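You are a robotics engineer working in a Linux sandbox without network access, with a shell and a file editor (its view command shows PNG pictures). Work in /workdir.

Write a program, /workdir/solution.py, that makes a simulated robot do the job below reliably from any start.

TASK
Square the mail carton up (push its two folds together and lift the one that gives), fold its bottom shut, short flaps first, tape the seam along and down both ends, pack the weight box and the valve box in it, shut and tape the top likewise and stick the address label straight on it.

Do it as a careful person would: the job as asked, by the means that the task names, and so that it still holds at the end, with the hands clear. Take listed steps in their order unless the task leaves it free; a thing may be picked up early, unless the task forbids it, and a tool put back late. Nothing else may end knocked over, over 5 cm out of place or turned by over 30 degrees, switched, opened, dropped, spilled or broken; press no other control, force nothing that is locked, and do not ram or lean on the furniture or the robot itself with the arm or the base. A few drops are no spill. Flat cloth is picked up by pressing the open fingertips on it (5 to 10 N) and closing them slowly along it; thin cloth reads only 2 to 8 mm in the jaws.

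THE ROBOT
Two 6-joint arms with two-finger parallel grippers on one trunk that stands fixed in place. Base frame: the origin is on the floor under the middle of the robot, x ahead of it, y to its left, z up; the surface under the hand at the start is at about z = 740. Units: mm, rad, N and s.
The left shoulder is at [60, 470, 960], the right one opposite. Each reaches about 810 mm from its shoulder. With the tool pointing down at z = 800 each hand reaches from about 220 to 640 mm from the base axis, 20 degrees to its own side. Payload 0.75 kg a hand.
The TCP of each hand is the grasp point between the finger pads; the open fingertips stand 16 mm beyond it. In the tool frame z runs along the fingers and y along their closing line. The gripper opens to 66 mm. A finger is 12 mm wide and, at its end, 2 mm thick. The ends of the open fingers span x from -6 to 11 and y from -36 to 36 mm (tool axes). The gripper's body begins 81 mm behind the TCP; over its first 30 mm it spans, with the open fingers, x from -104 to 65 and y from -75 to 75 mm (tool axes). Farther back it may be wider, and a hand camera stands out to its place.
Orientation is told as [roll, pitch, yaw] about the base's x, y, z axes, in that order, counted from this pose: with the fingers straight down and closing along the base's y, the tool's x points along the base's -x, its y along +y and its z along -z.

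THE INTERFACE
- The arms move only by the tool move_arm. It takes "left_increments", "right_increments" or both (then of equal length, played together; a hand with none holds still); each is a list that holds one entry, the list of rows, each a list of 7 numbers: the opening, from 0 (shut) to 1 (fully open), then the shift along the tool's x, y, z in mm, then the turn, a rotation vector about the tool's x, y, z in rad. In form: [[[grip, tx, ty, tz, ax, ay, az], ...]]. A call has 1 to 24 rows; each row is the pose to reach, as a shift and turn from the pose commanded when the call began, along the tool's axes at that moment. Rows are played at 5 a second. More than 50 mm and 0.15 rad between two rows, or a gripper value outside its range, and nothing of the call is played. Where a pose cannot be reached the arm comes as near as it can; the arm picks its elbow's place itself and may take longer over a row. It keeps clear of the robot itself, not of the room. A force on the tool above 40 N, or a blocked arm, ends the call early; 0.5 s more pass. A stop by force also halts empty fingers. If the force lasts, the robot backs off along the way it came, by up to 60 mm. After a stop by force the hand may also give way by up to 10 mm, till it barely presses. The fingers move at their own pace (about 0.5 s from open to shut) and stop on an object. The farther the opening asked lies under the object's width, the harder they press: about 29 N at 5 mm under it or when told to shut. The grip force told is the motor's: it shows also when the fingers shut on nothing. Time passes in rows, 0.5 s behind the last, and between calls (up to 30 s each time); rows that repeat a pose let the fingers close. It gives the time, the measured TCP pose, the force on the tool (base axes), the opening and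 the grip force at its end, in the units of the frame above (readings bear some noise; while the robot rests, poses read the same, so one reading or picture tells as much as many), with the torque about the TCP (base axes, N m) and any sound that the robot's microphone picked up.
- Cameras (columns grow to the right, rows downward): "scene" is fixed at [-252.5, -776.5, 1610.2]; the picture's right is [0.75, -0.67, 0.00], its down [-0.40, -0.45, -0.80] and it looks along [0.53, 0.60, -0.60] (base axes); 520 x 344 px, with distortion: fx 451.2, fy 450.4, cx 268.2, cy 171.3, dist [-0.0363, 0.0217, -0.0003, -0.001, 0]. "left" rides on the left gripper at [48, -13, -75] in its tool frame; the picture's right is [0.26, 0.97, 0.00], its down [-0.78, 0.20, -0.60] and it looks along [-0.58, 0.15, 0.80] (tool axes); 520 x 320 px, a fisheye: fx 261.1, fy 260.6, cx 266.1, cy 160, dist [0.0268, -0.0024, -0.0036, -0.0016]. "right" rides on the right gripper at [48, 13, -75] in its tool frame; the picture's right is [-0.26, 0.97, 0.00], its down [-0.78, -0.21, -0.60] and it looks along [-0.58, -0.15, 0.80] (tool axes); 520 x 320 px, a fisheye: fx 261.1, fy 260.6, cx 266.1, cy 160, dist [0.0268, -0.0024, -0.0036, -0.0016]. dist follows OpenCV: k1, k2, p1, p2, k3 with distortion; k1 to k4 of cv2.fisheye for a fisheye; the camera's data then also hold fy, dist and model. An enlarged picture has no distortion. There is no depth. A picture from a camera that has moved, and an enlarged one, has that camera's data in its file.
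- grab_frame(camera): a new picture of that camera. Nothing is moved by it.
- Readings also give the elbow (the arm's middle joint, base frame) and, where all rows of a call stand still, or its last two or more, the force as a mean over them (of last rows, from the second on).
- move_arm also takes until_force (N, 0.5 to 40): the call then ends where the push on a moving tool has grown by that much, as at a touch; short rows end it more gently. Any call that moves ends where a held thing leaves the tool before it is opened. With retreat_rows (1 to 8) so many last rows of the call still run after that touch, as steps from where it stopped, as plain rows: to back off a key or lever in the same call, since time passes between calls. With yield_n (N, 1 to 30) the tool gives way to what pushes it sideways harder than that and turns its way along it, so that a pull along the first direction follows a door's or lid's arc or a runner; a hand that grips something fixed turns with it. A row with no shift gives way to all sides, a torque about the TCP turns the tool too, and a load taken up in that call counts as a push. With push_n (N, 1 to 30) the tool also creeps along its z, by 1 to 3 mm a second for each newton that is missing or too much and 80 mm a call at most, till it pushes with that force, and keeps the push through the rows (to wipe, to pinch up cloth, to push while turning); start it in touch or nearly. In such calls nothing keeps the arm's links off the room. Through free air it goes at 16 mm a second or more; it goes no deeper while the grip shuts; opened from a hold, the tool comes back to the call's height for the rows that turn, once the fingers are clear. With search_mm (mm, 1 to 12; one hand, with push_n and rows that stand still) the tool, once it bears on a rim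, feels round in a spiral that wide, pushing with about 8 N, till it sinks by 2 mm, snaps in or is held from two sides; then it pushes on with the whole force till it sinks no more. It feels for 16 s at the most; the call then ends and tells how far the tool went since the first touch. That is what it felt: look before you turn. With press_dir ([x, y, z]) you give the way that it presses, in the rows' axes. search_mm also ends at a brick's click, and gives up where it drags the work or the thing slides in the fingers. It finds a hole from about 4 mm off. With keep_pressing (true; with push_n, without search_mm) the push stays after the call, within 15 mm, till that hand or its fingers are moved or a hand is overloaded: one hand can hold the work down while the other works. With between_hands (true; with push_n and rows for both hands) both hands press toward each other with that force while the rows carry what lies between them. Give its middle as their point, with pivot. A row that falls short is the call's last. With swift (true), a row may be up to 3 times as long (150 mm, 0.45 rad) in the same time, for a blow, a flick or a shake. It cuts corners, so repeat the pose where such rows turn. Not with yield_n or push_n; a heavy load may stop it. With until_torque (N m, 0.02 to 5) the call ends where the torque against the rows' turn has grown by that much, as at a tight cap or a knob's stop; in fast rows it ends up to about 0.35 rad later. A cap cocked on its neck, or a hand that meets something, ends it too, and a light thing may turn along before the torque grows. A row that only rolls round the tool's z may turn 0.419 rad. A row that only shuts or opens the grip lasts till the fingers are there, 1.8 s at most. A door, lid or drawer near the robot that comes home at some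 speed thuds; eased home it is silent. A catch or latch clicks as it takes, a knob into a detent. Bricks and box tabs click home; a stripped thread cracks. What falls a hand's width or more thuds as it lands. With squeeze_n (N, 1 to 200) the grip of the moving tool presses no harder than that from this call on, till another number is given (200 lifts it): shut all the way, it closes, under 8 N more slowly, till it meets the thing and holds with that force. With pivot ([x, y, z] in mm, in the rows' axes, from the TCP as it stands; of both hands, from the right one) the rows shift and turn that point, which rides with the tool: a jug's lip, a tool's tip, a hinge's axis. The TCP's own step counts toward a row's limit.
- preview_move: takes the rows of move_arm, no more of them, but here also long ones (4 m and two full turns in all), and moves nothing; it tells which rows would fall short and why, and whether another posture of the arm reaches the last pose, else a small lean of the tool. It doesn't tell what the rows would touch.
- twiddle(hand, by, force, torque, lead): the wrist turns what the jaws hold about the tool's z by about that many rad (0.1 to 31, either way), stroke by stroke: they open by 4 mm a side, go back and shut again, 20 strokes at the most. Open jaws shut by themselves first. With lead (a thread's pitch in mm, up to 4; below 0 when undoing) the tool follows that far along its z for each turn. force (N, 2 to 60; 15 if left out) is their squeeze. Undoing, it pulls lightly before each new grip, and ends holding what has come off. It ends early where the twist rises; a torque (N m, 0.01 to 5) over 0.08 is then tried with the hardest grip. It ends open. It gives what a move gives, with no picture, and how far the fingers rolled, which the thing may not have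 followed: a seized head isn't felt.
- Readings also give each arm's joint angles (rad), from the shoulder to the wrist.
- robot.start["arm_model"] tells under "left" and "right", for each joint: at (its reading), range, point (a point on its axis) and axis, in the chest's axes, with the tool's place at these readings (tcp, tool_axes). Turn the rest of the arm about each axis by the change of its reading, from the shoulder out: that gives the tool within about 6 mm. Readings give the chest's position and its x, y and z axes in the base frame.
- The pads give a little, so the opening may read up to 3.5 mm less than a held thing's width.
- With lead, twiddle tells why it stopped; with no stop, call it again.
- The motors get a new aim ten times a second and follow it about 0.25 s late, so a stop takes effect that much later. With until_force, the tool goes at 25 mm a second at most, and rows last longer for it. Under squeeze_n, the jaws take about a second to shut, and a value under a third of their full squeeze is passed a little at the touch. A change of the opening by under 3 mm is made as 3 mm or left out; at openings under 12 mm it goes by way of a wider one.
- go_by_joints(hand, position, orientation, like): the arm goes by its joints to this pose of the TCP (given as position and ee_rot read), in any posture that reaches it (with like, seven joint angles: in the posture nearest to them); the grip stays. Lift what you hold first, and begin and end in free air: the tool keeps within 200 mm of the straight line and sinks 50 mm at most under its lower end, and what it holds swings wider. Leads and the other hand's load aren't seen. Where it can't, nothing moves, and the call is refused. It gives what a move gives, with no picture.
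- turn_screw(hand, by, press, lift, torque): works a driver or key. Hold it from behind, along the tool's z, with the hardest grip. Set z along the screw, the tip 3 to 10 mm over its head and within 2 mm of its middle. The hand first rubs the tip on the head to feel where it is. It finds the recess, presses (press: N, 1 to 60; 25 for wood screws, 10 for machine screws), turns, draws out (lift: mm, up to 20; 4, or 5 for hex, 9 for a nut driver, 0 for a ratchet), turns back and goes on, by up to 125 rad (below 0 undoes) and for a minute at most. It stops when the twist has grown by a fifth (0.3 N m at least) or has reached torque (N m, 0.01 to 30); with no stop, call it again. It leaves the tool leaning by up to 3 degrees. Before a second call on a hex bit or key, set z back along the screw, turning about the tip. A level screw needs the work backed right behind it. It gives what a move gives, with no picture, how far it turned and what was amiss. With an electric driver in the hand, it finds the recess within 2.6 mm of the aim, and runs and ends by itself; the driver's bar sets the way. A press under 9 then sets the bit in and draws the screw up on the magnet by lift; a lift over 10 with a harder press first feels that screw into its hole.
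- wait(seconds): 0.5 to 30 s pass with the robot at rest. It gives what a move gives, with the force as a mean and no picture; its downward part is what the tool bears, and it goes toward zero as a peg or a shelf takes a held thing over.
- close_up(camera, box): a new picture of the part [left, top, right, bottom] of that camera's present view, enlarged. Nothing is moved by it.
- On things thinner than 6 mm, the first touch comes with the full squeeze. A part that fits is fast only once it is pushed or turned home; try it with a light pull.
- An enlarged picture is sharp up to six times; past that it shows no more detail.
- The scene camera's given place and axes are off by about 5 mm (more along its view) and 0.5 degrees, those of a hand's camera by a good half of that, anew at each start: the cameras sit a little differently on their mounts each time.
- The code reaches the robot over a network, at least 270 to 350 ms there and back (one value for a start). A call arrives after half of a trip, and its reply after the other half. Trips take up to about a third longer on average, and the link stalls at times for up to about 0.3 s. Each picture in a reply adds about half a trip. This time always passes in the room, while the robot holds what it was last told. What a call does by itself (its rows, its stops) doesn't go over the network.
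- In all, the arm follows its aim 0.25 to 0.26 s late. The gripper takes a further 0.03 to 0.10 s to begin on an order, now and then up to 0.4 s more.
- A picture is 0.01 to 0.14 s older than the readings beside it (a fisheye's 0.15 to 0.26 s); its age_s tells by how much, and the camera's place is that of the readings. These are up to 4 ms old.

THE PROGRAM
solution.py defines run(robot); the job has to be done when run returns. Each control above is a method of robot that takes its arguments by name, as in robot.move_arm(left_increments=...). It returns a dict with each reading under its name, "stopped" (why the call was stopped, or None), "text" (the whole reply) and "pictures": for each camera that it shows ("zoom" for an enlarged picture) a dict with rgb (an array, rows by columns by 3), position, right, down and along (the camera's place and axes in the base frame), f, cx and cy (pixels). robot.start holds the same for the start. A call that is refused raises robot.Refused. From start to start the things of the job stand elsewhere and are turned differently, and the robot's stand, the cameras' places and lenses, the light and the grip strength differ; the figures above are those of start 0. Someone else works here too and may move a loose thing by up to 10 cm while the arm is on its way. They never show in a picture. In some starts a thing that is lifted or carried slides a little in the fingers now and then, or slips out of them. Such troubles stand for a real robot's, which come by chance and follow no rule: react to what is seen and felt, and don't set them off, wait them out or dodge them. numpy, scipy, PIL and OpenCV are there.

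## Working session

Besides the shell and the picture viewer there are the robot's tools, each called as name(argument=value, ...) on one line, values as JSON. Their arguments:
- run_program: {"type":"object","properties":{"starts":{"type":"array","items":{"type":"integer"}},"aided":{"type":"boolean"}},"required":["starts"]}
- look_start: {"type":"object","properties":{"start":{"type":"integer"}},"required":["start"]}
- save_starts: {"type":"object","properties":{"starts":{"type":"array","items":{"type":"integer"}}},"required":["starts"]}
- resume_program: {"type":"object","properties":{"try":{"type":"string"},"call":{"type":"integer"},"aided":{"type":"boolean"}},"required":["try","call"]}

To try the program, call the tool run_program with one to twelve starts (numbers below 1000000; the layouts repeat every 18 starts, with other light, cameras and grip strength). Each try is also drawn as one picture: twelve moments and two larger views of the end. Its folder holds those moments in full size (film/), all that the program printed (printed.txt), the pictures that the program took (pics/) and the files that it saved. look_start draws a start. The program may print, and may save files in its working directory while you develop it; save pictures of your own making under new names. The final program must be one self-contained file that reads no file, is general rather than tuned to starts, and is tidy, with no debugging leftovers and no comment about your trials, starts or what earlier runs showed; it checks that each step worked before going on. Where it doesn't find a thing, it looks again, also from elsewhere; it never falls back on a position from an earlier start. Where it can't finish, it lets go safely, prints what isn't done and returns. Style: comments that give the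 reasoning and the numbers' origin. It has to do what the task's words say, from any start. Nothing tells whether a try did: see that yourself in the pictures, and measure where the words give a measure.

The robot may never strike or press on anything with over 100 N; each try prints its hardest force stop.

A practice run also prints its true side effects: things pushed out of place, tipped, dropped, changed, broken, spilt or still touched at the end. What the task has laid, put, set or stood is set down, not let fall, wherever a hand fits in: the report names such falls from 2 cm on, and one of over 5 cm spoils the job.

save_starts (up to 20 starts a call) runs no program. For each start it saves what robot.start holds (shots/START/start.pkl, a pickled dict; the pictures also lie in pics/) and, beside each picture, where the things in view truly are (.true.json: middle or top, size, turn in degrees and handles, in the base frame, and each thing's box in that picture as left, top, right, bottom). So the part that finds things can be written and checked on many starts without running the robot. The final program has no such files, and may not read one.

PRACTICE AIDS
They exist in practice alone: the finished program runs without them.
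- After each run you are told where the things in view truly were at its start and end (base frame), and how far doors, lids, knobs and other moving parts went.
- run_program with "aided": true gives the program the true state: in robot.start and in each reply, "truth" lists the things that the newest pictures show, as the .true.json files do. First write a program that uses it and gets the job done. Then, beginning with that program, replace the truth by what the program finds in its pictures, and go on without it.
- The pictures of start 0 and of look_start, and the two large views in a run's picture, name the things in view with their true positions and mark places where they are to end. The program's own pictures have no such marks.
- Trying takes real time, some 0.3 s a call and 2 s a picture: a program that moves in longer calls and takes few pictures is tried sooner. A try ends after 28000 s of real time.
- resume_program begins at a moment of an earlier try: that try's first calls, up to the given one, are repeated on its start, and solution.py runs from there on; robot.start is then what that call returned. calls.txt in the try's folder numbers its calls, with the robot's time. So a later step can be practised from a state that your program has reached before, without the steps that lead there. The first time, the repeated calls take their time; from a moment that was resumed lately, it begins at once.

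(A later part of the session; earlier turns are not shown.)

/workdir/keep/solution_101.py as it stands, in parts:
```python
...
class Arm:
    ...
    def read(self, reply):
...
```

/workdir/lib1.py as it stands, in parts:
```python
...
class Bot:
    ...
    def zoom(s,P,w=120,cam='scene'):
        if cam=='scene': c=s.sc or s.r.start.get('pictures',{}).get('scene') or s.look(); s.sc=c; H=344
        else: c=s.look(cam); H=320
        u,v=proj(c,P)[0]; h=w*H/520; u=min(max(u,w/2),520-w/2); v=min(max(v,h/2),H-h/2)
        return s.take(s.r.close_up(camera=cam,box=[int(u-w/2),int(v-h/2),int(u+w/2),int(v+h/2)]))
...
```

View /tmp/e0.png

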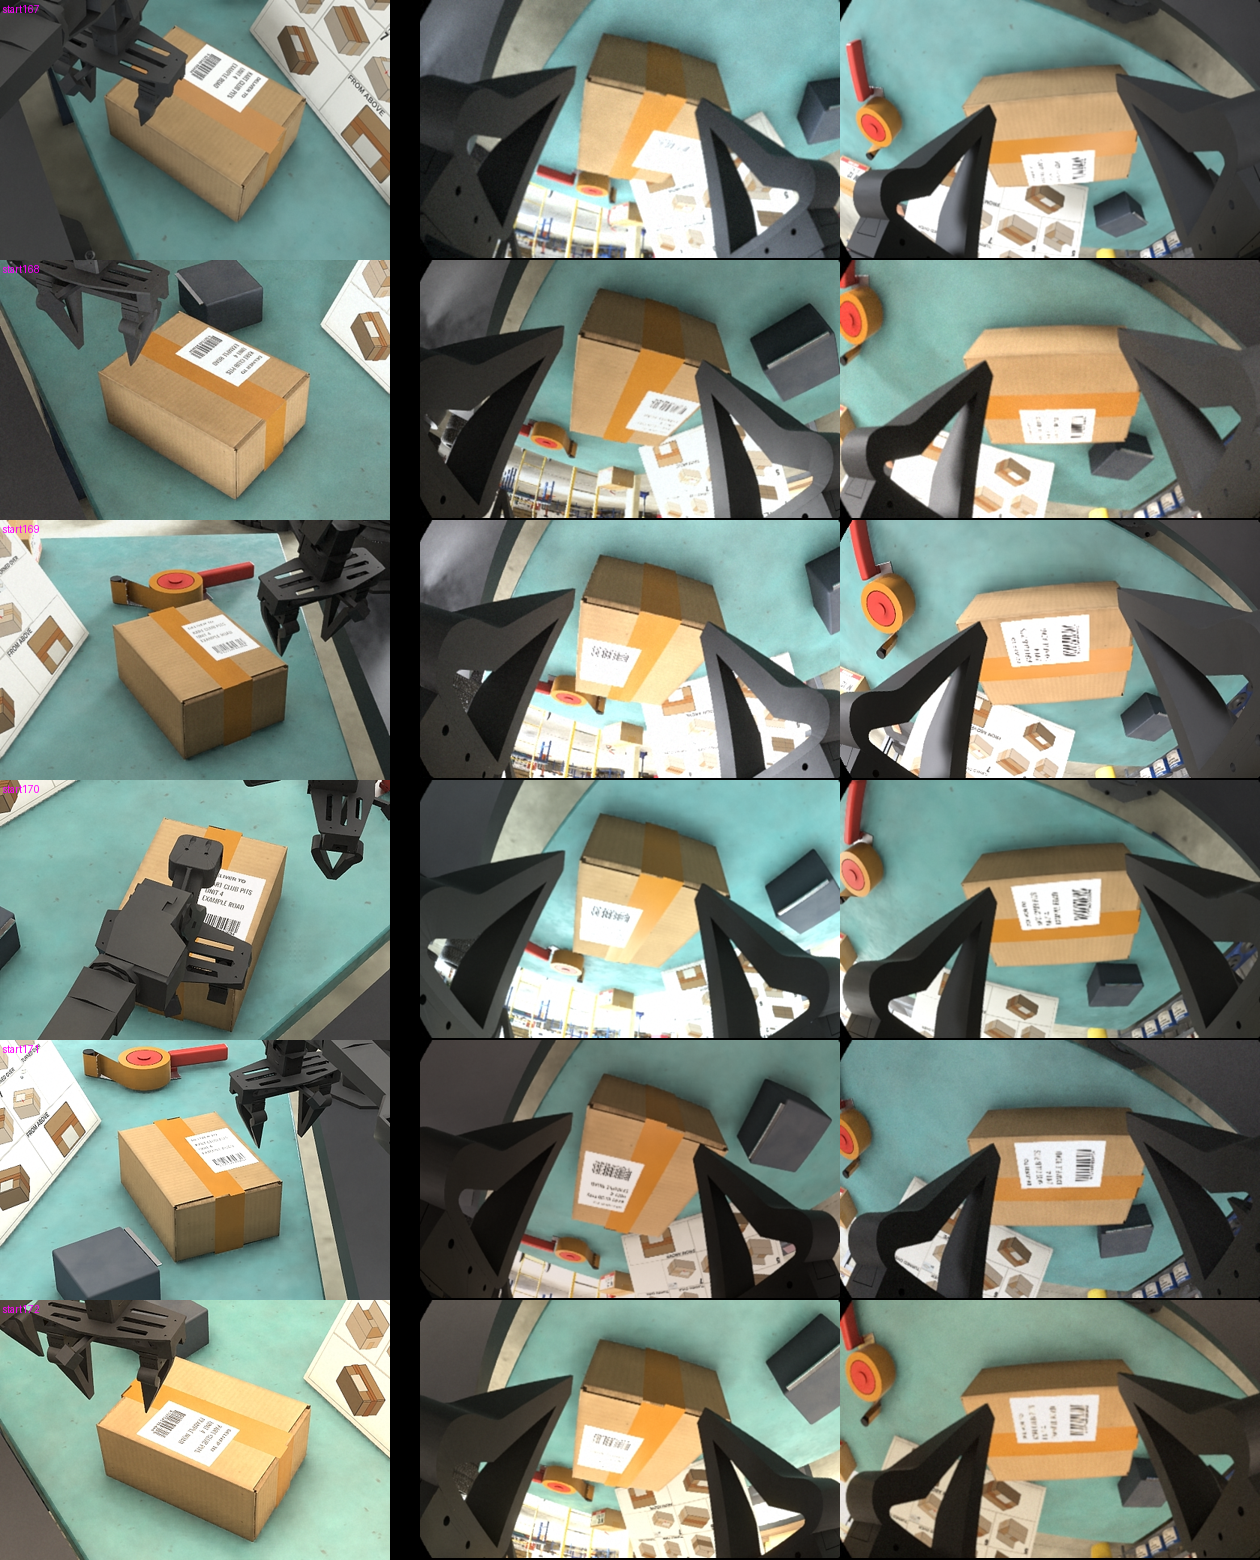

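View /tmp/e1.png

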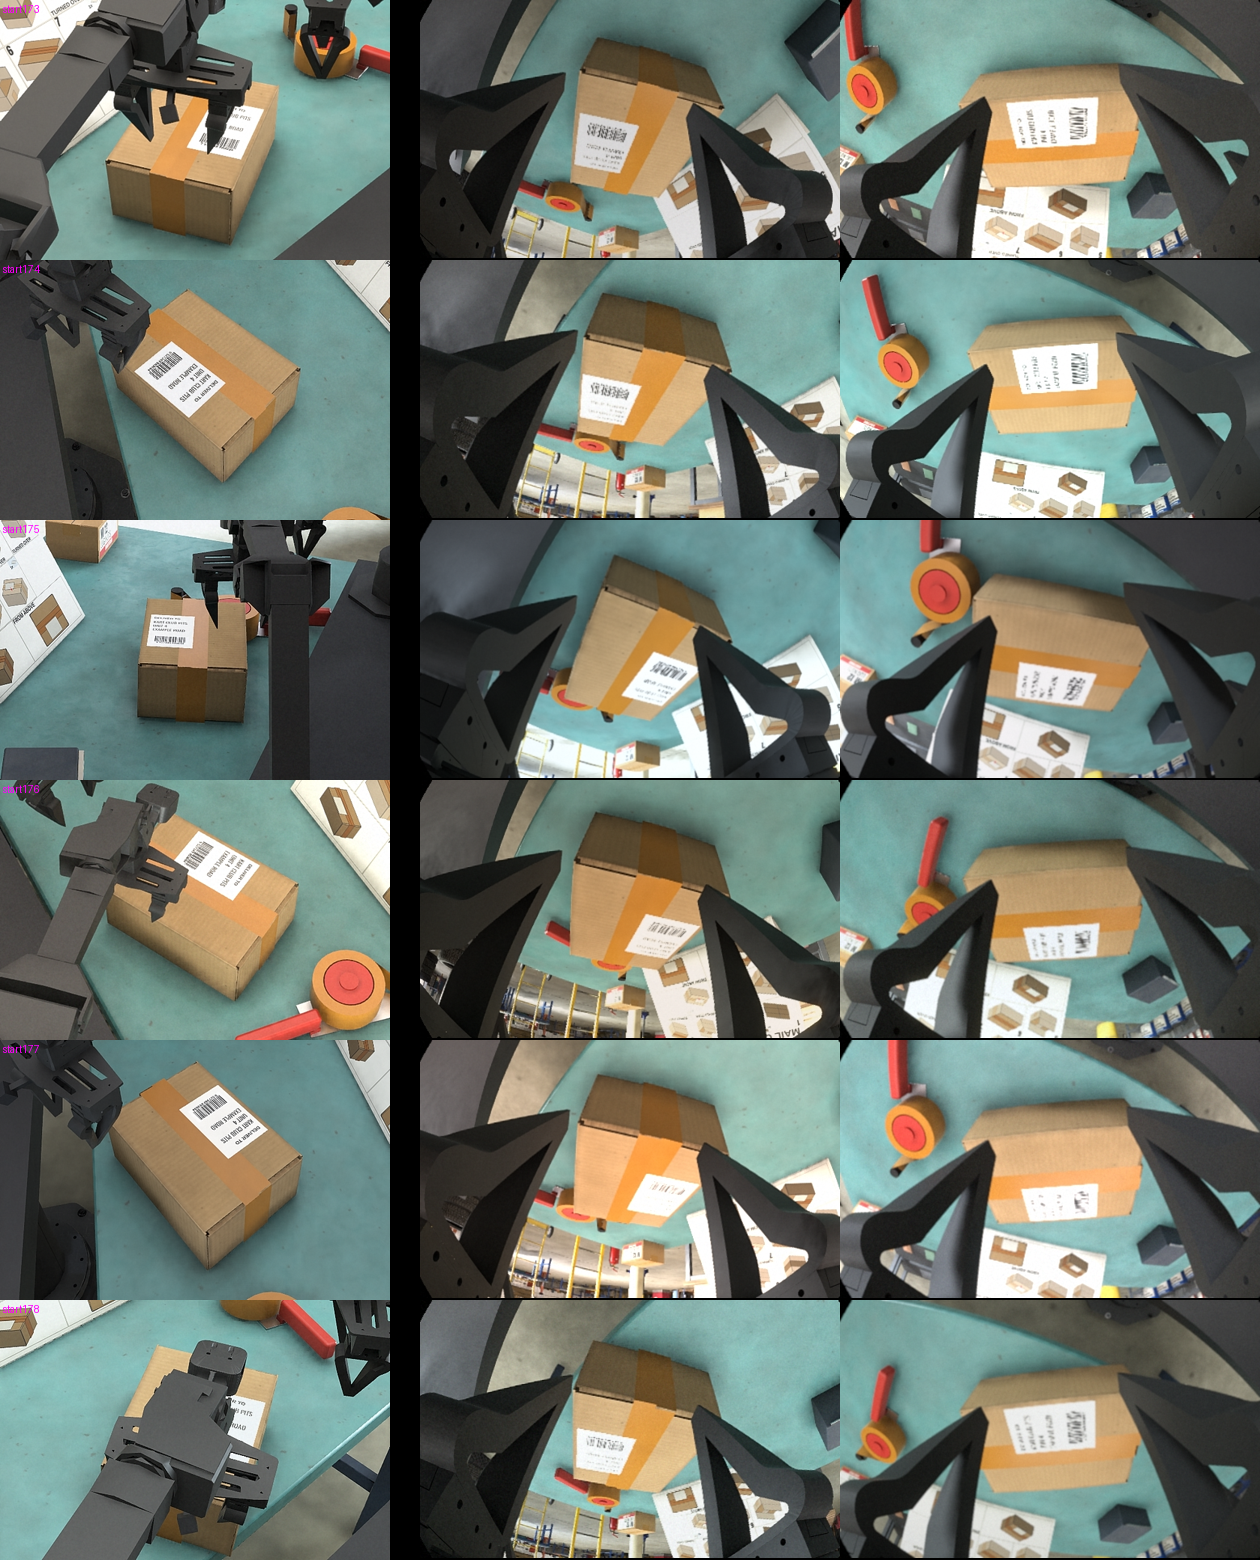

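```bash
cd /workdir; python3 - <<'E'
import glob
from PIL import Image,ImageDraw
# last "inside" picture: a right frame that no zoom follows, after the survey
ds=sorted(glob.glob('runs/101_start*'))+sorted(glob.glob('runs/105_start*'))
im=Image.new('RGB',(1300,5*162))
for i,d in enumerate(ds):
    fs={int(f.split('/')[-1].split('_')[0]):f for f in glob.glob(d+'/pics/*.png')}
    lone=[n for n in sorted(fs) if 'right' in fs[n] and n+1 not in fs and n-1 not in fs and n>150]
    if lone:
        a=Image.open(fs[lone[-1]]).resize((260,160)); im.paste(a,(260*(i%5),162*(i//5)))
    ImageDraw.Draw(im).text((260*(i%5)+2,162*(i//5)+2),d[-3:]+f' n={len(lone)}',fill=(255,0,255))
im.save('/tmp/m.png')
for s in (169,175):
    L=[l.split() for l in open(f'runs/105_start{s}/calls.txt')]
    t=[float(l[1]) for l in L]; k=[l[3] for l in L]
    for i in range(3,len(L)-5):
        d=[round(t[j]-t[j-1],1) for j in range(i-2,i+5)]
        if all(x=='move_arm' for x in k[i:i+4]) and d[3]<1.7 and d[4]<1.7 and d[5]>2 and d[2]>1.7: print(s,L[i][0],t[i],d,''.join(x[0] for x in k[i-8:i+9]))
E
sed -n 240,290p src/1_core.py
```

```text
169 258 615.1 [5.6, 4.2, 5.8, 1.4, 1.6, 2.9, 5.6] mmmmmmmmmmmmmmmmm
169 355 844.5 [0.5, 0.4, 2.4, 1.0, 1.0, 4.3, 5.8] mmmmmggcmmmmmmmmm
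169 367 894.6 [5.6, 4.2, 5.8, 1.6, 1.6, 2.6, 5.6] mmmmmmmmmmmmmmmmm
169 635 1454.6 [0.4, 0.5, 2.2, 1.0, 1.0, 5.6, 2.0] ggcmmggcmmmmmmmmm
169 671 1526.5 [0.5, 0.4, 2.4, 1.1, 1.0, 4.2, 5.7] mmmmmggcmmmmmmmmm
169 683 1575.7 [5.6, 4.2, 5.6, 1.6, 1.6, 2.6, 5.6] mmmmmmmmmmmmmmmmm
169 726 1681.7 [1.8, 4.0, 5.7, 1.0, 1.0, 4.2, 0.3] mmmmmmmmmmmmgccmm
175 287 734.6 [5.6, 4.3, 5.7, 1.5, 1.6, 2.6, 5.7] mmmmmmmmmmmmmmmmm
175 479 1164.2 [1.7, 1.8, 1.9, 1.0, 1.1, 5.7, 1.7] mgcmmmmmmmmmmmgmm
        last = [(a.q + a.give(a.q, a.push), a.sense, a.sent) for a in arms]
        rows = []
        for points in zip(*tracks.values()):
            goal = []
            for a, (q, _, push), (before, sense, _) in zip(arms, points, last):
                q = q + a.give(q, push)
                sense = np.clip(sense + (q - before) / 0.002, -1, 1)
                goal.append((q, sense, a.chain(q - a.lag(q, sense) - a.bias)[:2]))
            legs = [(*old[2], new[2][0] - old[2][0], turn_of(old[2][1].T @ new[2][1]))
                    for old, new in zip(last, goal)]
            n = 1 + int(max(max(np.linalg.norm(d) / 49, np.linalg.norm(w) / 0.147) for _, _, d, w in legs))
            rows += [[((p + d * i / n, R @ turn(w * i / n)), new[1], *point)
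                      for (p, R, d, w), new, point in zip(legs, goal, points)] for i in range(1, n + 1)]
            last = goal
        for first in range(0, len(rows), 24):
            part = rows[first:first + 24]
            for k, a in enumerate(arms):
                p0, R0 = a.sent
                options[a.name + '_increments'] = [[
                    np.r_[grip, R0.T @ (p - p0), turn_of(R0.T @ R)].tolist()
                    for (p, R), _, _, grip, _ in (row[k] for row in part)]]
            reply = self.take(self.robot.move_arm(**options))
            if reply['stopped']:
                gaps = [sum(np.abs(r[2] - a.now).max() for a, r in zip(arms, row)) for row in part]
                part = part[:np.argmin(gaps) + 1]
            for k, a in enumerate(arms):
                a.sent, a.sense, a.q, a.grip, a.push = part[-1][k]
                self.trail.get(a.name, []).extend(row[k][2:] for row in part)
            if again and 'force' in (reply['stopped'] or '') and any(stretched(a.now) for a in arms):
                return self.take_up({a.name: [row[k][2:] for row in rows[first + len(part) - 1:]]
                                     for k, a in enumerate(arms)}, again - 1)
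            self.go_on(reply)

    def take_up(self, tracks, again):
        """Plays the rest of the tracks after a stop, which has also ended the other hand's push."""
        rows = max(map(len, tracks.values()))
        tracks = {name: tracks.get(name, [(a.q, a.grip, a.push)] * rows) for name, a in self.arms.items()}
        for arm in self.arms.values():
            arm.restart()
        self.play(tracks, again)

    def go_on(self, reply):
        if reply['stopped']:
            for arm in self.arms.values():
                arm.restart()
            raise Trouble('an arm was stopped on its way')

    def mark(self, *names):
        self.trail = {name: [(self.arms[name].q, self.arms[name].grip, self.arms[name].push)] for name in names}

    def retrace(self):
```

View /tmp/m.png

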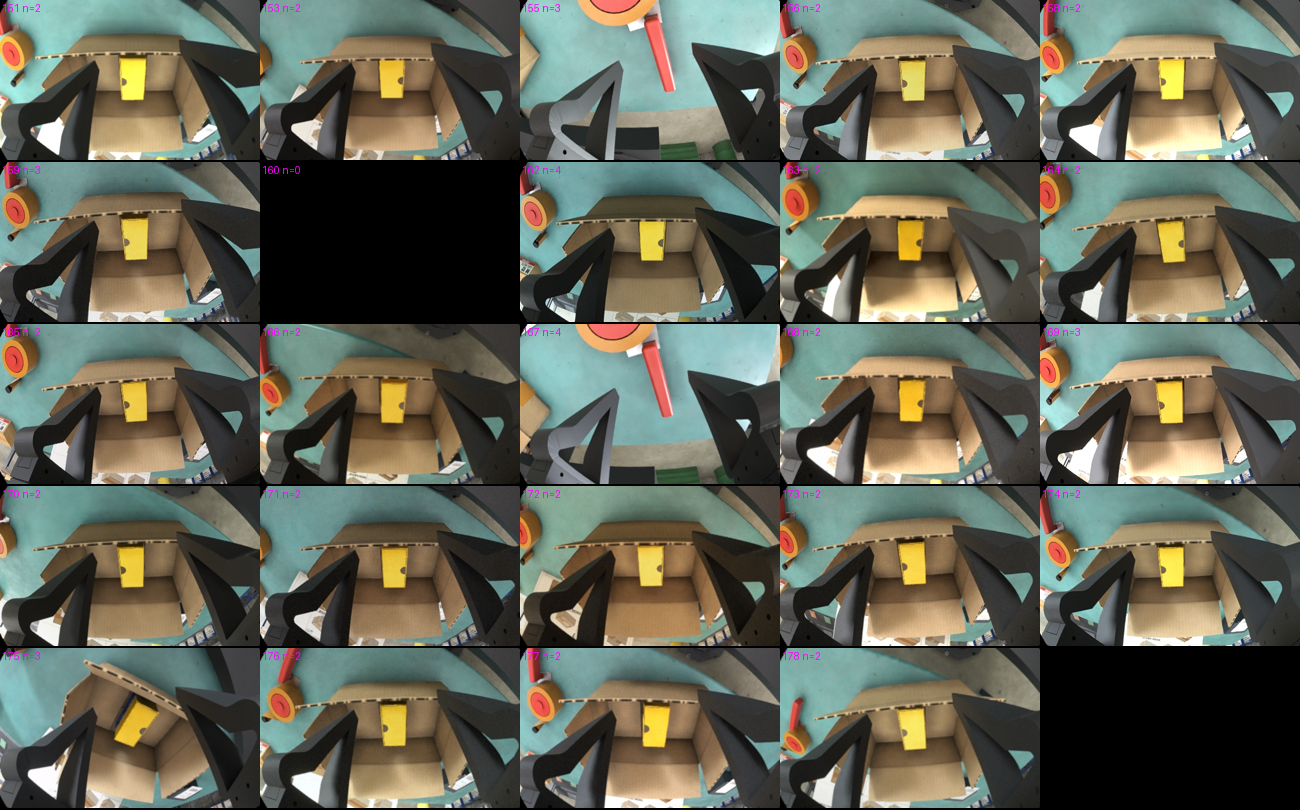

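```bash
cd /workdir; python3 - <<'E'
import glob,json,numpy as np
from PIL import Image,ImageDraw
ds=sorted(glob.glob('runs/101_start*'))+sorted(glob.glob('runs/105_start*'))
out=[]
for d in ds:
    fs={int(f.split('/')[-1].split('_')[0]):f for f in glob.glob(d+'/pics/*.png')}
    lone=[n for n in sorted(fs) if 'right' in fs[n] and n+1 not in fs and n-1 not in fs and n>150]
    s=d[-3:]
    out+=[(f'{s} #{n}',fs[n]) for n in lone[:-1]]
im=Image.new('RGB',(1320,6*136))
for i,(t,f) in enumerate(out):
    im.paste(Image.open(f).resize((220,135)),(220*(i%6),136*(i//6))); ImageDraw.Draw(im).text((220*(i%6)+2,136*(i//6)+2),t,fill=(255,0,255))
im.save('/tmp/m.png')
for s in (169,175):
    fs=sorted(glob.glob(f'runs/105_start{s}/pics/*zoom.png'),key=lambda f:int(f.split('/')[-1].split('_')[0]))
    im=Image.new('RGB',(1500,112*((len(fs)+9)//10)))
    for i,f in enumerate(fs):
        im.paste(Image.open(f).resize((150,110)),(150*(i%10),112*(i//10))); ImageDraw.Draw(im).text((150*(i%10)+2,112*(i//10)+2),f.split('/')[-1][:3],fill=(255,0,255))
    im.save(f'/tmp/z{s}.png')
E
```

```text
(no output)
```

View /tmp/m.png

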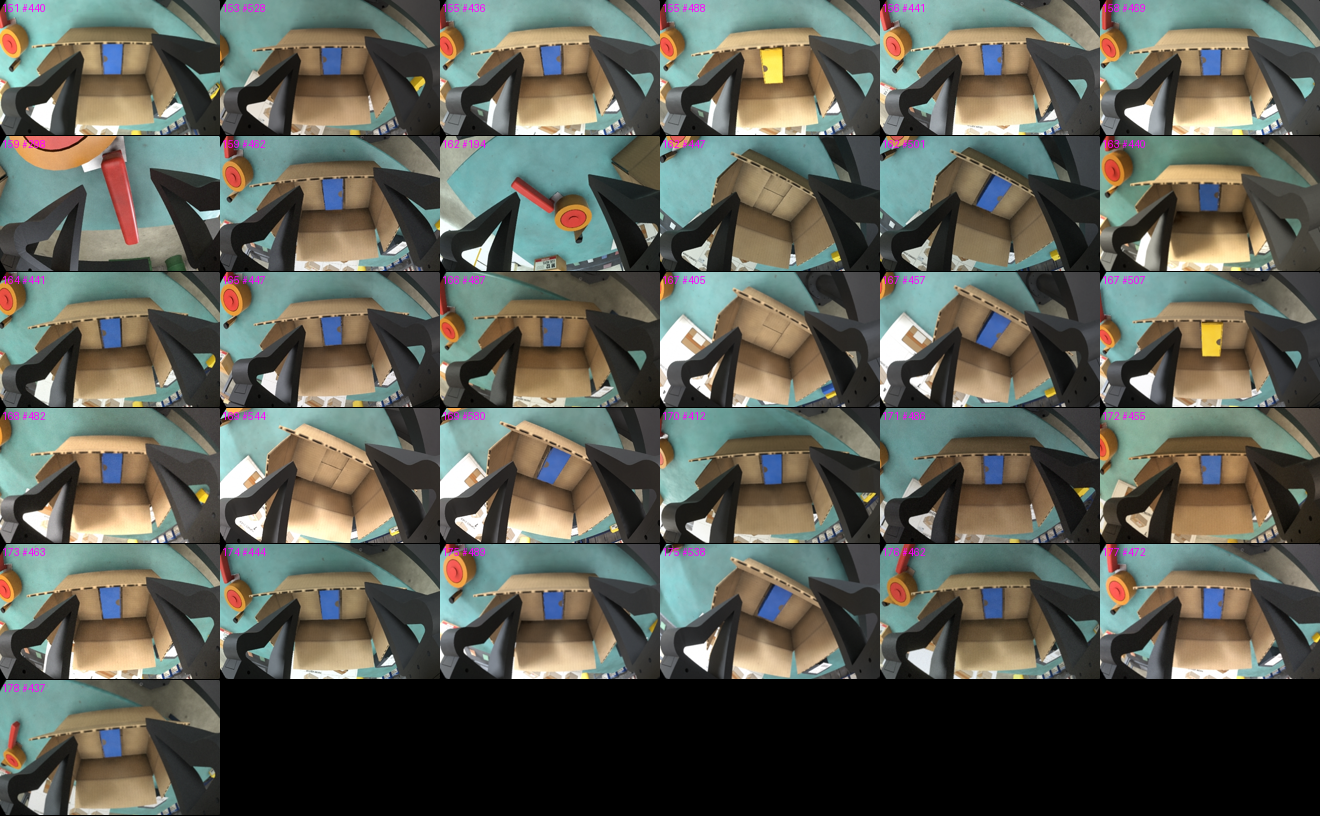

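View /tmp/z169.png

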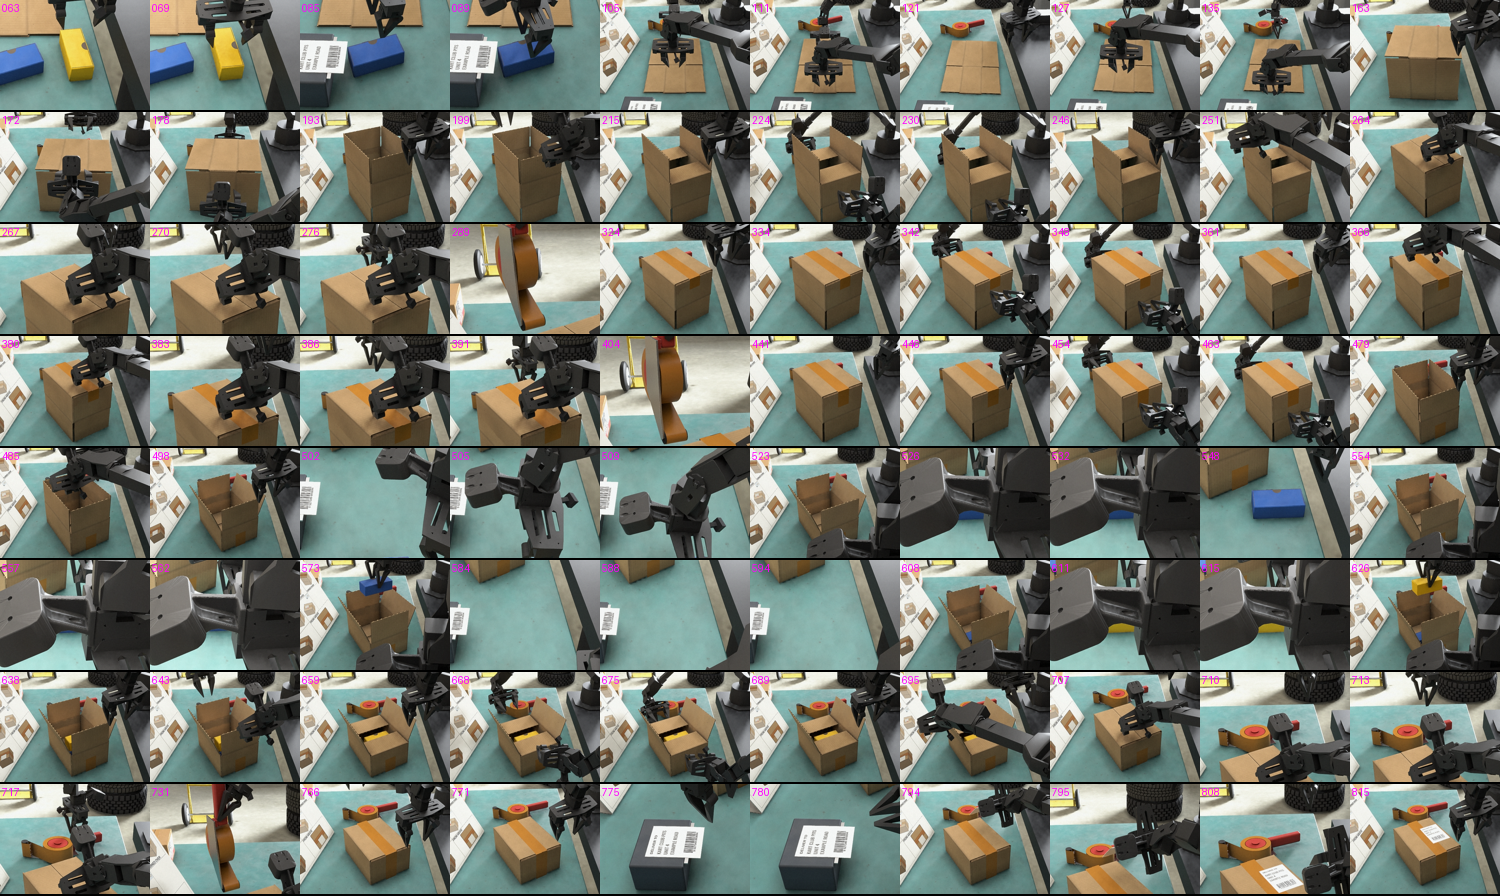

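View /tmp/z175.png

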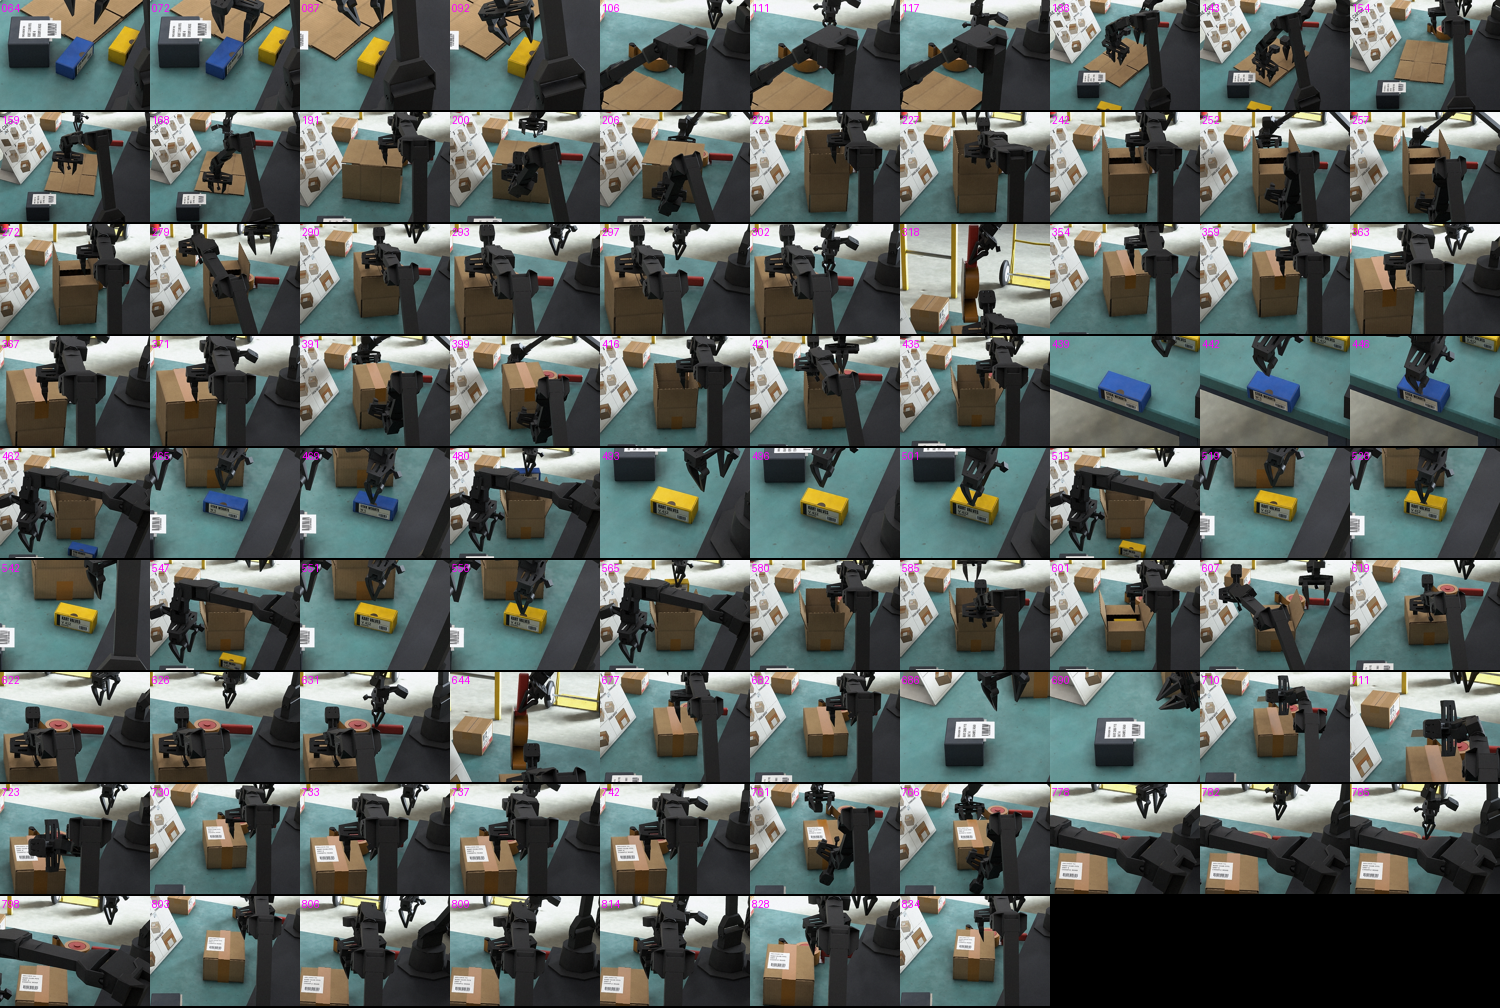

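```bash
cd /workdir; python3 - <<'E'
import glob
for s,p in ((169,530),(175,523),(175,785)):
    fs=sorted(int(f.split('/')[-1].split('_')[0]) for f in glob.glob(f'runs/105_start{s}/pics/*.png'))
    fs=[n for n in fs if n>0]
    L=[l.split() for l in open(f'runs/105_start{s}/calls.txt')]
    P=[i for i,l in enumerate(L) if l[3] in('grab_frame','close_up')]
    k=min(range(len(fs)),key=lambda j:abs(fs[j]-p)); i=P[k+len(P)-len(fs)]
    print(s,p,len(fs),len(P),[(L[j][0],round(float(L[j][1])-float(L[j-1][1]),1),L[j][3][0]) for j in range(i-1,i+16)])
E
cat > solution.py <<'E'
def run(robot):
    print(robot.start['stopped'])
    print([l for l in robot.start['text'].split('\n') if l.startswith(('right_pos','right_fing','heard','clock'))])
E
```

```text
169 530 231 231 [('474', 1.0, 'm'), ('475', 0.3, 'g'), ('476', 0.4, 'c'), ('477', 1.3, 'm'), ('478', 1.8, 'm'), ('479', 2.7, 'm'), ('480', 1.6, 'm'), ('481', 2.8, 'm'), ('482', 1.0, 'm'), ('483', 1.0, 'm'), ('484', 1.0, 'm'), ('485', 5.8, 'm'), ('486', 1.6, 'm'), ('487', 3.4, 'm'), ('488', 0.3, 'g'), ('489', 3.6, 'm'), ('490', 4.0, 'm')]
175 523 238 238 [('471', 1.0, 'm'), ('472', 0.3, 'g'), ('473', 0.5, 'c'), ('474', 1.3, 'm'), ('475', 1.9, 'm'), ('476', 3.0, 'm'), ('477', 1.7, 'm'), ('478', 1.8, 'm'), ('479', 1.9, 'm'), ('480', 1.0, 'm'), ('481', 1.1, 'm'), ('482', 5.7, 'm'), ('483', 1.7, 'm'), ('484', 3.5, 'm'), ('485', 0.3, 'g'), ('486', 3.6, 'm'), ('487', 4.2, 'm')]
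175 785 238 238 [('724', 0.3, 'g'), ('725', 0.8, 'c'), ('726', 1.5, 'm'), ('727', 2.1, 'm'), ('728', 4.2, 'm'), ('729', 4.8, 'm'), ('730', 1.1, 'm'), ('731', 1.0, 'm'), ('732', 1.1, 'm'), ('733', 5.7, 'm'), ('734', 1.3, 'm'), ('735', 2.5, 'm'), ('736', 0.4, 'g'), ('737', 0.4, 'c'), ('738', 5.2, 'm'), ('739', 4.2, 'm'), ('740', 0.4, 'g')]
```

resume_program(try="105_start169", call=481)

```text
start 169: the program ran to its end; ended at 1158 s after 0 calls; force stops 0; side effects: weight box was let fall 2 cm into its place; picture: runs/106_start169/film.png
truly, at the start (base frame, mm): mail carton middle [413.0, -110.0, 742.0], turned -93.0 degrees; weight box middle [408.0, 106.0, 758.0], turned 16.0 degrees; mail carton inside top [369.0, -108.0, 828.0], turned -93.0 degrees; valve box middle [266.0, 86.0, 760.0], turned -86.0 degrees; address label middle [528.0, 152.0, 815.0], turned -94.0 degrees; mail carton back bottom flap middle [311.0, -275.0, 752.0], turned to 0.0 degrees (shut 90.0, open 0.0); mail carton back wall middle [405.0, -280.0, 752.0], turned to 178.0 degrees (shut 90.0, open 0.0); mail carton front bottom flap middle [320.0, -105.0, 742.0], turned to 0.0 degrees (shut 90.0, open 0.0); mail carton left bottom flap middle [325.0, -70.0, 749.0], turned to 0.0 degrees (shut 90.0, open 0.0); mail carton left wall middle [415.0, -75.0, 749.0], turned to 2.0 degrees (shut 90.0, open 0.0); mail carton back top flap middle [499.0, -284.0, 752.0], turned to 0.0 degrees (shut 90.0, open 0.0); mail carton front top flap middle [507.0, -115.0, 742.0], turned to 0.0 degrees (shut 90.0, open 0.0); mail carton left top flap middle [505.0, -79.0, 749.0], turned to 0.0 degrees (shut 90.0, open 0.0); label feeder middle [554.0, 150.0, 777.0],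 turned -94.0 degrees; red tape gun middle [419.0, -546.0, 769.0], turned 23.0 degrees; leaflet middle [764.0, -230.0, 873.0], turned -104.0 degrees
truly, at the end (base frame, mm): mail carton middle [500.0, -153.0, 792.0], turned -63.0 degrees; weight box middle [283.0, -4.0, 758.0], turned 0.0 degrees; mail carton inside top [423.0, -191.0, 748.0], turned -63.0 degrees; valve box middle [366.0, 461.0, 760.0], turned 0.0 degrees; address label middle [528.0, 152.0, 815.0], turned -94.0 degrees; mail carton left top flap middle [368.0, -83.0, 882.0], turned to -0.0 degrees (shut 90.0, open 0.0); mail carton left wall middle [368.0, -83.0, 792.0], turned to 89.5 degrees (shut 90.0, open 0.0); mail carton left bottom flap middle [388.0, -122.0, 746.0], turned to 91.1 degrees (shut 90.0, open 0.0); mail carton back top flap middle [331.0, -239.0, 883.0], turned to -22.2 degrees (shut 90.0, open 0.0); mail carton back wall middle [345.0, -232.0, 792.0], turned to 90.5 degrees (shut 90.0, open 0.0); mail carton back bottom flap middle [384.0, -212.0, 742.0], turned to 90.3 degrees (shut 90.0, open 0.0); mail carton front bottom flap middle [462.0, -172.0, 742.0], turned to 90.3 degrees (shut 90.0, open 0.0); mail carton front top flap middle [515.0, -145.0, 883.0], turned to -22.4 degrees (shut 90.0, open 0.0); label feeder middle [554.0, 150.0, 777.0], turned -94.0 degrees; mail carton right bottom flap middle [458.0, -263.0, 747.0], turned to 91.5 degrees (shut 90.0, open 0.0); mail carton right top flap middle [477.0, -301.0, 882.0], turned to 0.0 degrees (shut 90.0, open 0.0)
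truly, parts that move: mail carton back bottom flap turns from 90 (shut) to 0 (open) degrees: 0 at the start, 0 to 90.5 on the way, 90.3 at the end; mail carton back wall turns from 90 (shut) to 0 (open) degrees: 178 at the start, 46.8 to 178 on the way, 90.5 at the end; mail carton front bottom flap turns from 90 (shut) to 0 (open) degrees: 0 at the start, 0 to 90.5 on the way, 90.3 at the end; mail carton left bottom flap turns from 90 (shut) to 0 (open) degrees: 0 at the start, 0 to 146.9 on the way, 91.1 at the end; mail carton left wall turns from 90 (shut) to 0 (open) degrees: 2 at the start, 2 to 133.2 on the way, 89.5 at the end; mail carton back top flap turns from 90 (shut) to 0 (open) degrees: 0 at the start, -42.8 to 0.5 on the way, -22.2 at the end; mail carton front top flap turns from 90 (shut) to 0 (open) degrees: 0 at the start, -43.1 to 2.2 on the way, -22.4 at the end; mail carton left top flap turns from 90 (shut) to 0 (open) degrees: 0 at the start, 0 to 0 on the way, -0 at the end
stopped in row 6 (right hand): the held thing left the tool; the commanded pose is now the measured one
['clock: 1158.1', 'right_position: [289.7, 2.3, 850.7]', 'right_finger_gap: 9.2']
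```

resume_program(try="105_start175", call=478)

```text
start 175: the program ran to its end; ended at 1163 s after 0 calls; force stops 0; side effects: none; picture: runs/107_start175/film.png
truly, at the start (base frame, mm): weight box middle [336.0, 238.0, 758.0], turned -97.0 degrees; mail carton inside top [372.0, 32.0, 828.0], turned -109.0 degrees; valve box middle [222.0, 144.0, 760.0], turned -97.0 degrees; address label middle [439.0, 237.0, 815.0], turned -67.0 degrees; label feeder middle [463.0, 247.0, 777.0], turned -67.0 degrees; mail carton back bottom flap middle [271.0, -113.0, 752.0], turned to 0.0 degrees (shut 90.0, open 0.0); mail carton front bottom flap middle [325.0, 48.0, 742.0], turned to 0.0 degrees (shut 90.0, open 0.0); mail carton left bottom flap middle [340.0, 80.0, 749.0], turned to 0.0 degrees (shut 90.0, open 0.0); mail carton back wall middle [360.0, -143.0, 752.0], turned to 178.0 degrees (shut 90.0, open 0.0); mail carton left wall middle [425.0, 52.0, 749.0], turned to 2.0 degrees (shut 90.0, open 0.0); mail carton back top flap middle [449.0, -173.0, 752.0], turned to 0.0 degrees (shut 90.0, open 0.0); mail carton front top flap middle [503.0, -12.0, 742.0], turned to 0.0 degrees (shut 90.0, open 0.0); mail carton left top flap middle [510.0, 23.0, 749.0], turned to 0.0 degrees (shut 90.0, open 0.0)
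truly, at the end (base frame, mm): mail carton middle [486.0, -172.0, 792.0], turned -66.0 degrees; weight box middle [398.0, -210.0, 762.0], turned -157.0 degrees; mail carton inside top [406.0, -207.0, 748.0], turned -66.0 degrees; valve box middle [290.0, 3.0, 760.0], turned -179.0 degrees; address label middle [439.0, 237.0, 815.0], turned -68.0 degrees; mail carton left wall middle [356.0, -94.0, 792.0], turned to 90.7 degrees (shut 90.0, open 0.0); mail carton left top flap middle [356.0, -94.0, 882.0], turned to -0.0 degrees (shut 90.0, open 0.0); mail carton left bottom flap middle [373.0, -134.0, 746.0], turned to 90.3 degrees (shut 90.0, open 0.0); mail carton back bottom flap middle [365.0, -222.0, 742.0], turned to 90.3 degrees (shut 90.0, open 0.0); mail carton back wall middle [326.0, -240.0, 792.0], turned to 89.3 degrees (shut 90.0, open 0.0); mail carton front bottom flap middle [446.0, -189.0, 742.0], turned to 90.3 degrees (shut 90.0, open 0.0); mail carton back top flap middle [310.0, -247.0, 883.0], turned to -23.1 degrees (shut 90.0, open 0.0); mail carton front top flap middle [499.0, -165.0, 883.0], turned to -20.7 degrees (shut 90.0, open 0.0); label feeder middle [463.0, 247.0, 777.0], turned -68.0 degrees; mail carton right wall middle [455.0, -317.0, 792.0], turned to 90.7 degrees (shut 90.0, open 0.0); mail carton right top flap middle [455.0, -317.0, 882.0], turned to 0.0 degrees (shut 90.0, open 0.0)
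truly, parts that move: mail carton back bottom flap turns from 90 (shut) to 0 (open) degrees: 0 at the start, 0 to 90.4 on the way, 90.3 at the end; mail carton front bottom flap turns from 90 (shut) to 0 (open) degrees: 0 at the start, 0 to 90.5 on the way, 90.3 at the end; mail carton left bottom flap turns from 90 (shut) to 0 (open) degrees: 0 at the start, 0 to 146.9 on the way, 90.3 at the end; mail carton back wall turns from 90 (shut) to 0 (open) degrees: 178 at the start, 46.3 to 178 on the way, 89.3 at the end; mail carton left wall turns from 90 (shut) to 0 (open) degrees: 2 at the start, 2 to 133.7 on the way, 90.7 at the end; mail carton back top flap turns from 90 (shut) to 0 (open) degrees: 0 at the start, -44.3 to 1.1 on the way, -23.1 at the end; mail carton front top flap turns from 90 (shut) to 0 (open) degrees: 0 at the start, -40.7 to 2.3 on the way, -20.7 at the end; mail carton left top flap turns from 90 (shut) to 0 (open) degrees: 0 at the start, 0 to 0 on the way, -0 at the end
stopped in row 1 (right hand): the held thing left the tool; the commanded pose is now the measured one
['clock: 1162.3', 'right_position: [288.7, 8.1, 804.1]', 'right_finger_gap: 14.3']
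```

resume_program(try="105_start175", call=729)

```text
start 175: the program ran to its end; ended at 1738 s after 0 calls; force stops 0; side effects: mo gun is still touched; picture: runs/108_start175/film.png
truly, at the start (base frame, mm): weight box middle [336.0, 238.0, 758.0], turned -97.0 degrees; mail carton inside top [372.0, 32.0, 828.0], turned -109.0 degrees; valve box middle [222.0, 144.0, 760.0], turned -97.0 degrees; address label middle [439.0, 237.0, 815.0], turned -67.0 degrees; label feeder middle [463.0, 247.0, 777.0], turned -67.0 degrees; mail carton back bottom flap middle [271.0, -113.0, 752.0], turned to 0.0 degrees (shut 90.0, open 0.0); mail carton front bottom flap middle [325.0, 48.0, 742.0], turned to 0.0 degrees (shut 90.0, open 0.0); mail carton left bottom flap middle [340.0, 80.0, 749.0], turned to 0.0 degrees (shut 90.0, open 0.0); mail carton back wall middle [360.0, -143.0, 752.0], turned to 178.0 degrees (shut 90.0, open 0.0); mail carton left wall middle [425.0, 52.0, 749.0], turned to 2.0 degrees (shut 90.0, open 0.0); mail carton back top flap middle [449.0, -173.0, 752.0], turned to 0.0 degrees (shut 90.0, open 0.0); mail carton front top flap middle [503.0, -12.0, 742.0], turned to 0.0 degrees (shut 90.0, open 0.0); mail carton left top flap middle [510.0, 23.0, 749.0], turned to 0.0 degrees (shut 90.0, open 0.0)
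truly, at the end (base frame, mm): mail carton middle [460.0, -156.0, 792.0], turned -73.0 degrees; valve box middle [370.0, -182.0, 799.0], turned -164.0 degrees; address label middle [421.0, -162.0, 874.0], turned -165.0 degrees; red tape gun middle [366.0, -582.0, 911.0], turned 16.0 degrees; label feeder middle [463.0, 247.0, 777.0], turned -67.0 degrees; mail carton right wall middle [411.0, -297.0, 792.0], turned to 90.6 degrees (shut 90.0, open 0.0); mail carton right top flap middle [399.0, -256.0, 837.0], turned to 93.4 degrees (shut 90.0, open 0.0); mail carton back top flap middle [326.0, -194.0, 869.0], turned to 53.5 degrees (shut 90.0, open 0.0); mail carton back wall middle [293.0, -204.0, 792.0], turned to 89.4 degrees (shut 90.0, open 0.0)
truly, parts that move: mail carton back bottom flap turns from 90 (shut) to 0 (open) degrees: 0 at the start, 0 to 0 on the way, 0 at the end; mail carton front bottom flap turns from 90 (shut) to 0 (open) degrees: 0 at the start, 0 to 0 on the way, 0 at the end; mail carton left bottom flap turns from 90 (shut) to 0 (open) degrees: 0 at the start, 0 to 0 on the way, 0 at the end; mail carton back wall turns from 90 (shut) to 0 (open) degrees: 178 at the start, 89.3 to 178 on the way, 89.4 at the end; mail carton left wall turns from 90 (shut) to 0 (open) degrees: 2 at the start, 2 to 90.7 on the way, 90.6 at the end; mail carton back top flap turns from 90 (shut) to 0 (open) degrees: 0 at the start, -23.1 to 90.5 on the way, 53.5 at the end; mail carton front top flap turns from 90 (shut) to 0 (open) degrees: 0 at the start, -20.7 to 90.6 on the way, 53.6 at the end; mail carton left top flap turns from 90 (shut) to 0 (open) degrees: 0 at the start, 0 to 146.9 on the way, 89.4 at the end
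None
['clock: 1737.5', 'right_position: [317.1, -617.7, 917.7]', 'right_finger_gap: 21.8']
```

```bash
cd /workdir; cp keep/solution_101.py solution.py; cmp solution.py runs/105_start178/solution.py && cmp solution.py runs/101_start151/solution.py && echo "final restored"; python3 -c "import ast;ast.parse(open('solution.py').read());print('parses')"; wc -l solution.py; grep -nE "open\(|pickle|truth|imwrite|imread|\.save\(|np\.load|^import|^from|print\(" solution.py; grep -niE "#.*\b(start [0-9]|trial|earlier run|debug)" solution.py; sed -n 1,30p solution.py
```

```text
final restored
parses
2364 solution.py
6:from collections import namedtuple
7:from contextlib import suppress
8:from functools import lru_cache, partial
9:from itertools import product
11:import cv2
12:import numpy as np
13:from scipy.ndimage import map_coordinates, median_filter
14:from scipy.spatial import cKDTree
15:from scipy.spatial.transform import Rotation
629:def footprint(body, origin, size):
646:        inside = footprint(model(vec(0, 0, yaw)), vec(-n, -n) * CELL, (2 * n + 1,) * 2)
1514:        beside = (depth(footprint(flat(x['carton']), PLAN[0, 0], PLAN.shape[:2])) < -15) & (PLAN[..., 0] < 720)
1526:        known = np.any([footprint(body, PLAN[0, 0], PLAN.shape[:2]) for body in self.things.values()], 0)
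2353:                print(f'Trouble: {trouble}.')
2363:            print('Not done:', ', '.join(name for name, _ in steps[done:]) + '.')
"""Squares up, packs, tapes and labels the mail carton with two soft arms.

Units are mm, rad, N and s, in the base frame, unless a name or comment says degrees.
The file has four parts: the arms, the vision, the shapes of the things, and the job.
"""
from collections import namedtuple
from contextlib import suppress
from functools import lru_cache, partial
from itertools import product

import cv2
import numpy as np
from scipy.ndimage import map_coordinates, median_filter
from scipy.spatial import cKDTree
from scipy.spatial.transform import Rotation

TABLE = 740.0
SIDE = {'left': 1, 'right': -1}
ZERO = np.zeros(3)
UP = np.array([0.0, 0.0, 1.0])


class Trouble(Exception):
    """A step did not go as planned."""


def check(ok, what):
    if not ok:
        raise Trouble(what)
```

```bash
cd /workdir; python3 - <<'E'
from PIL import Image
a=Image.open('runs/108_start175/film.png'); b=Image.open('runs/105_start175/film.png')
im=Image.new('RGB',(1280,1130))
im.paste(a.crop((0,a.height-400,1280,a.height)),(0,0)); im.paste(b.crop((0,b.height-400,1280,b.height)),(0,400))
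import glob
for i,n in enumerate(('785_zoom','798_zoom','834_zoom')):
    c=Image.open(f'runs/105_start175/pics/{n}.png'); c.thumbnail((426,330)); im.paste(c,(426*i,800))
im.save('/tmp/m.png')
E
ls runs/108_start175/film
```

```text
00_1160s.png
01_1224s.png
02_1224s.png
03_1291s.png
04_1359s.png
05_1434s.png
06_1434s.png
07_1510s.png
08_1592s.png
09_1681s.png
10_1681s.png
11_1738s.png
```

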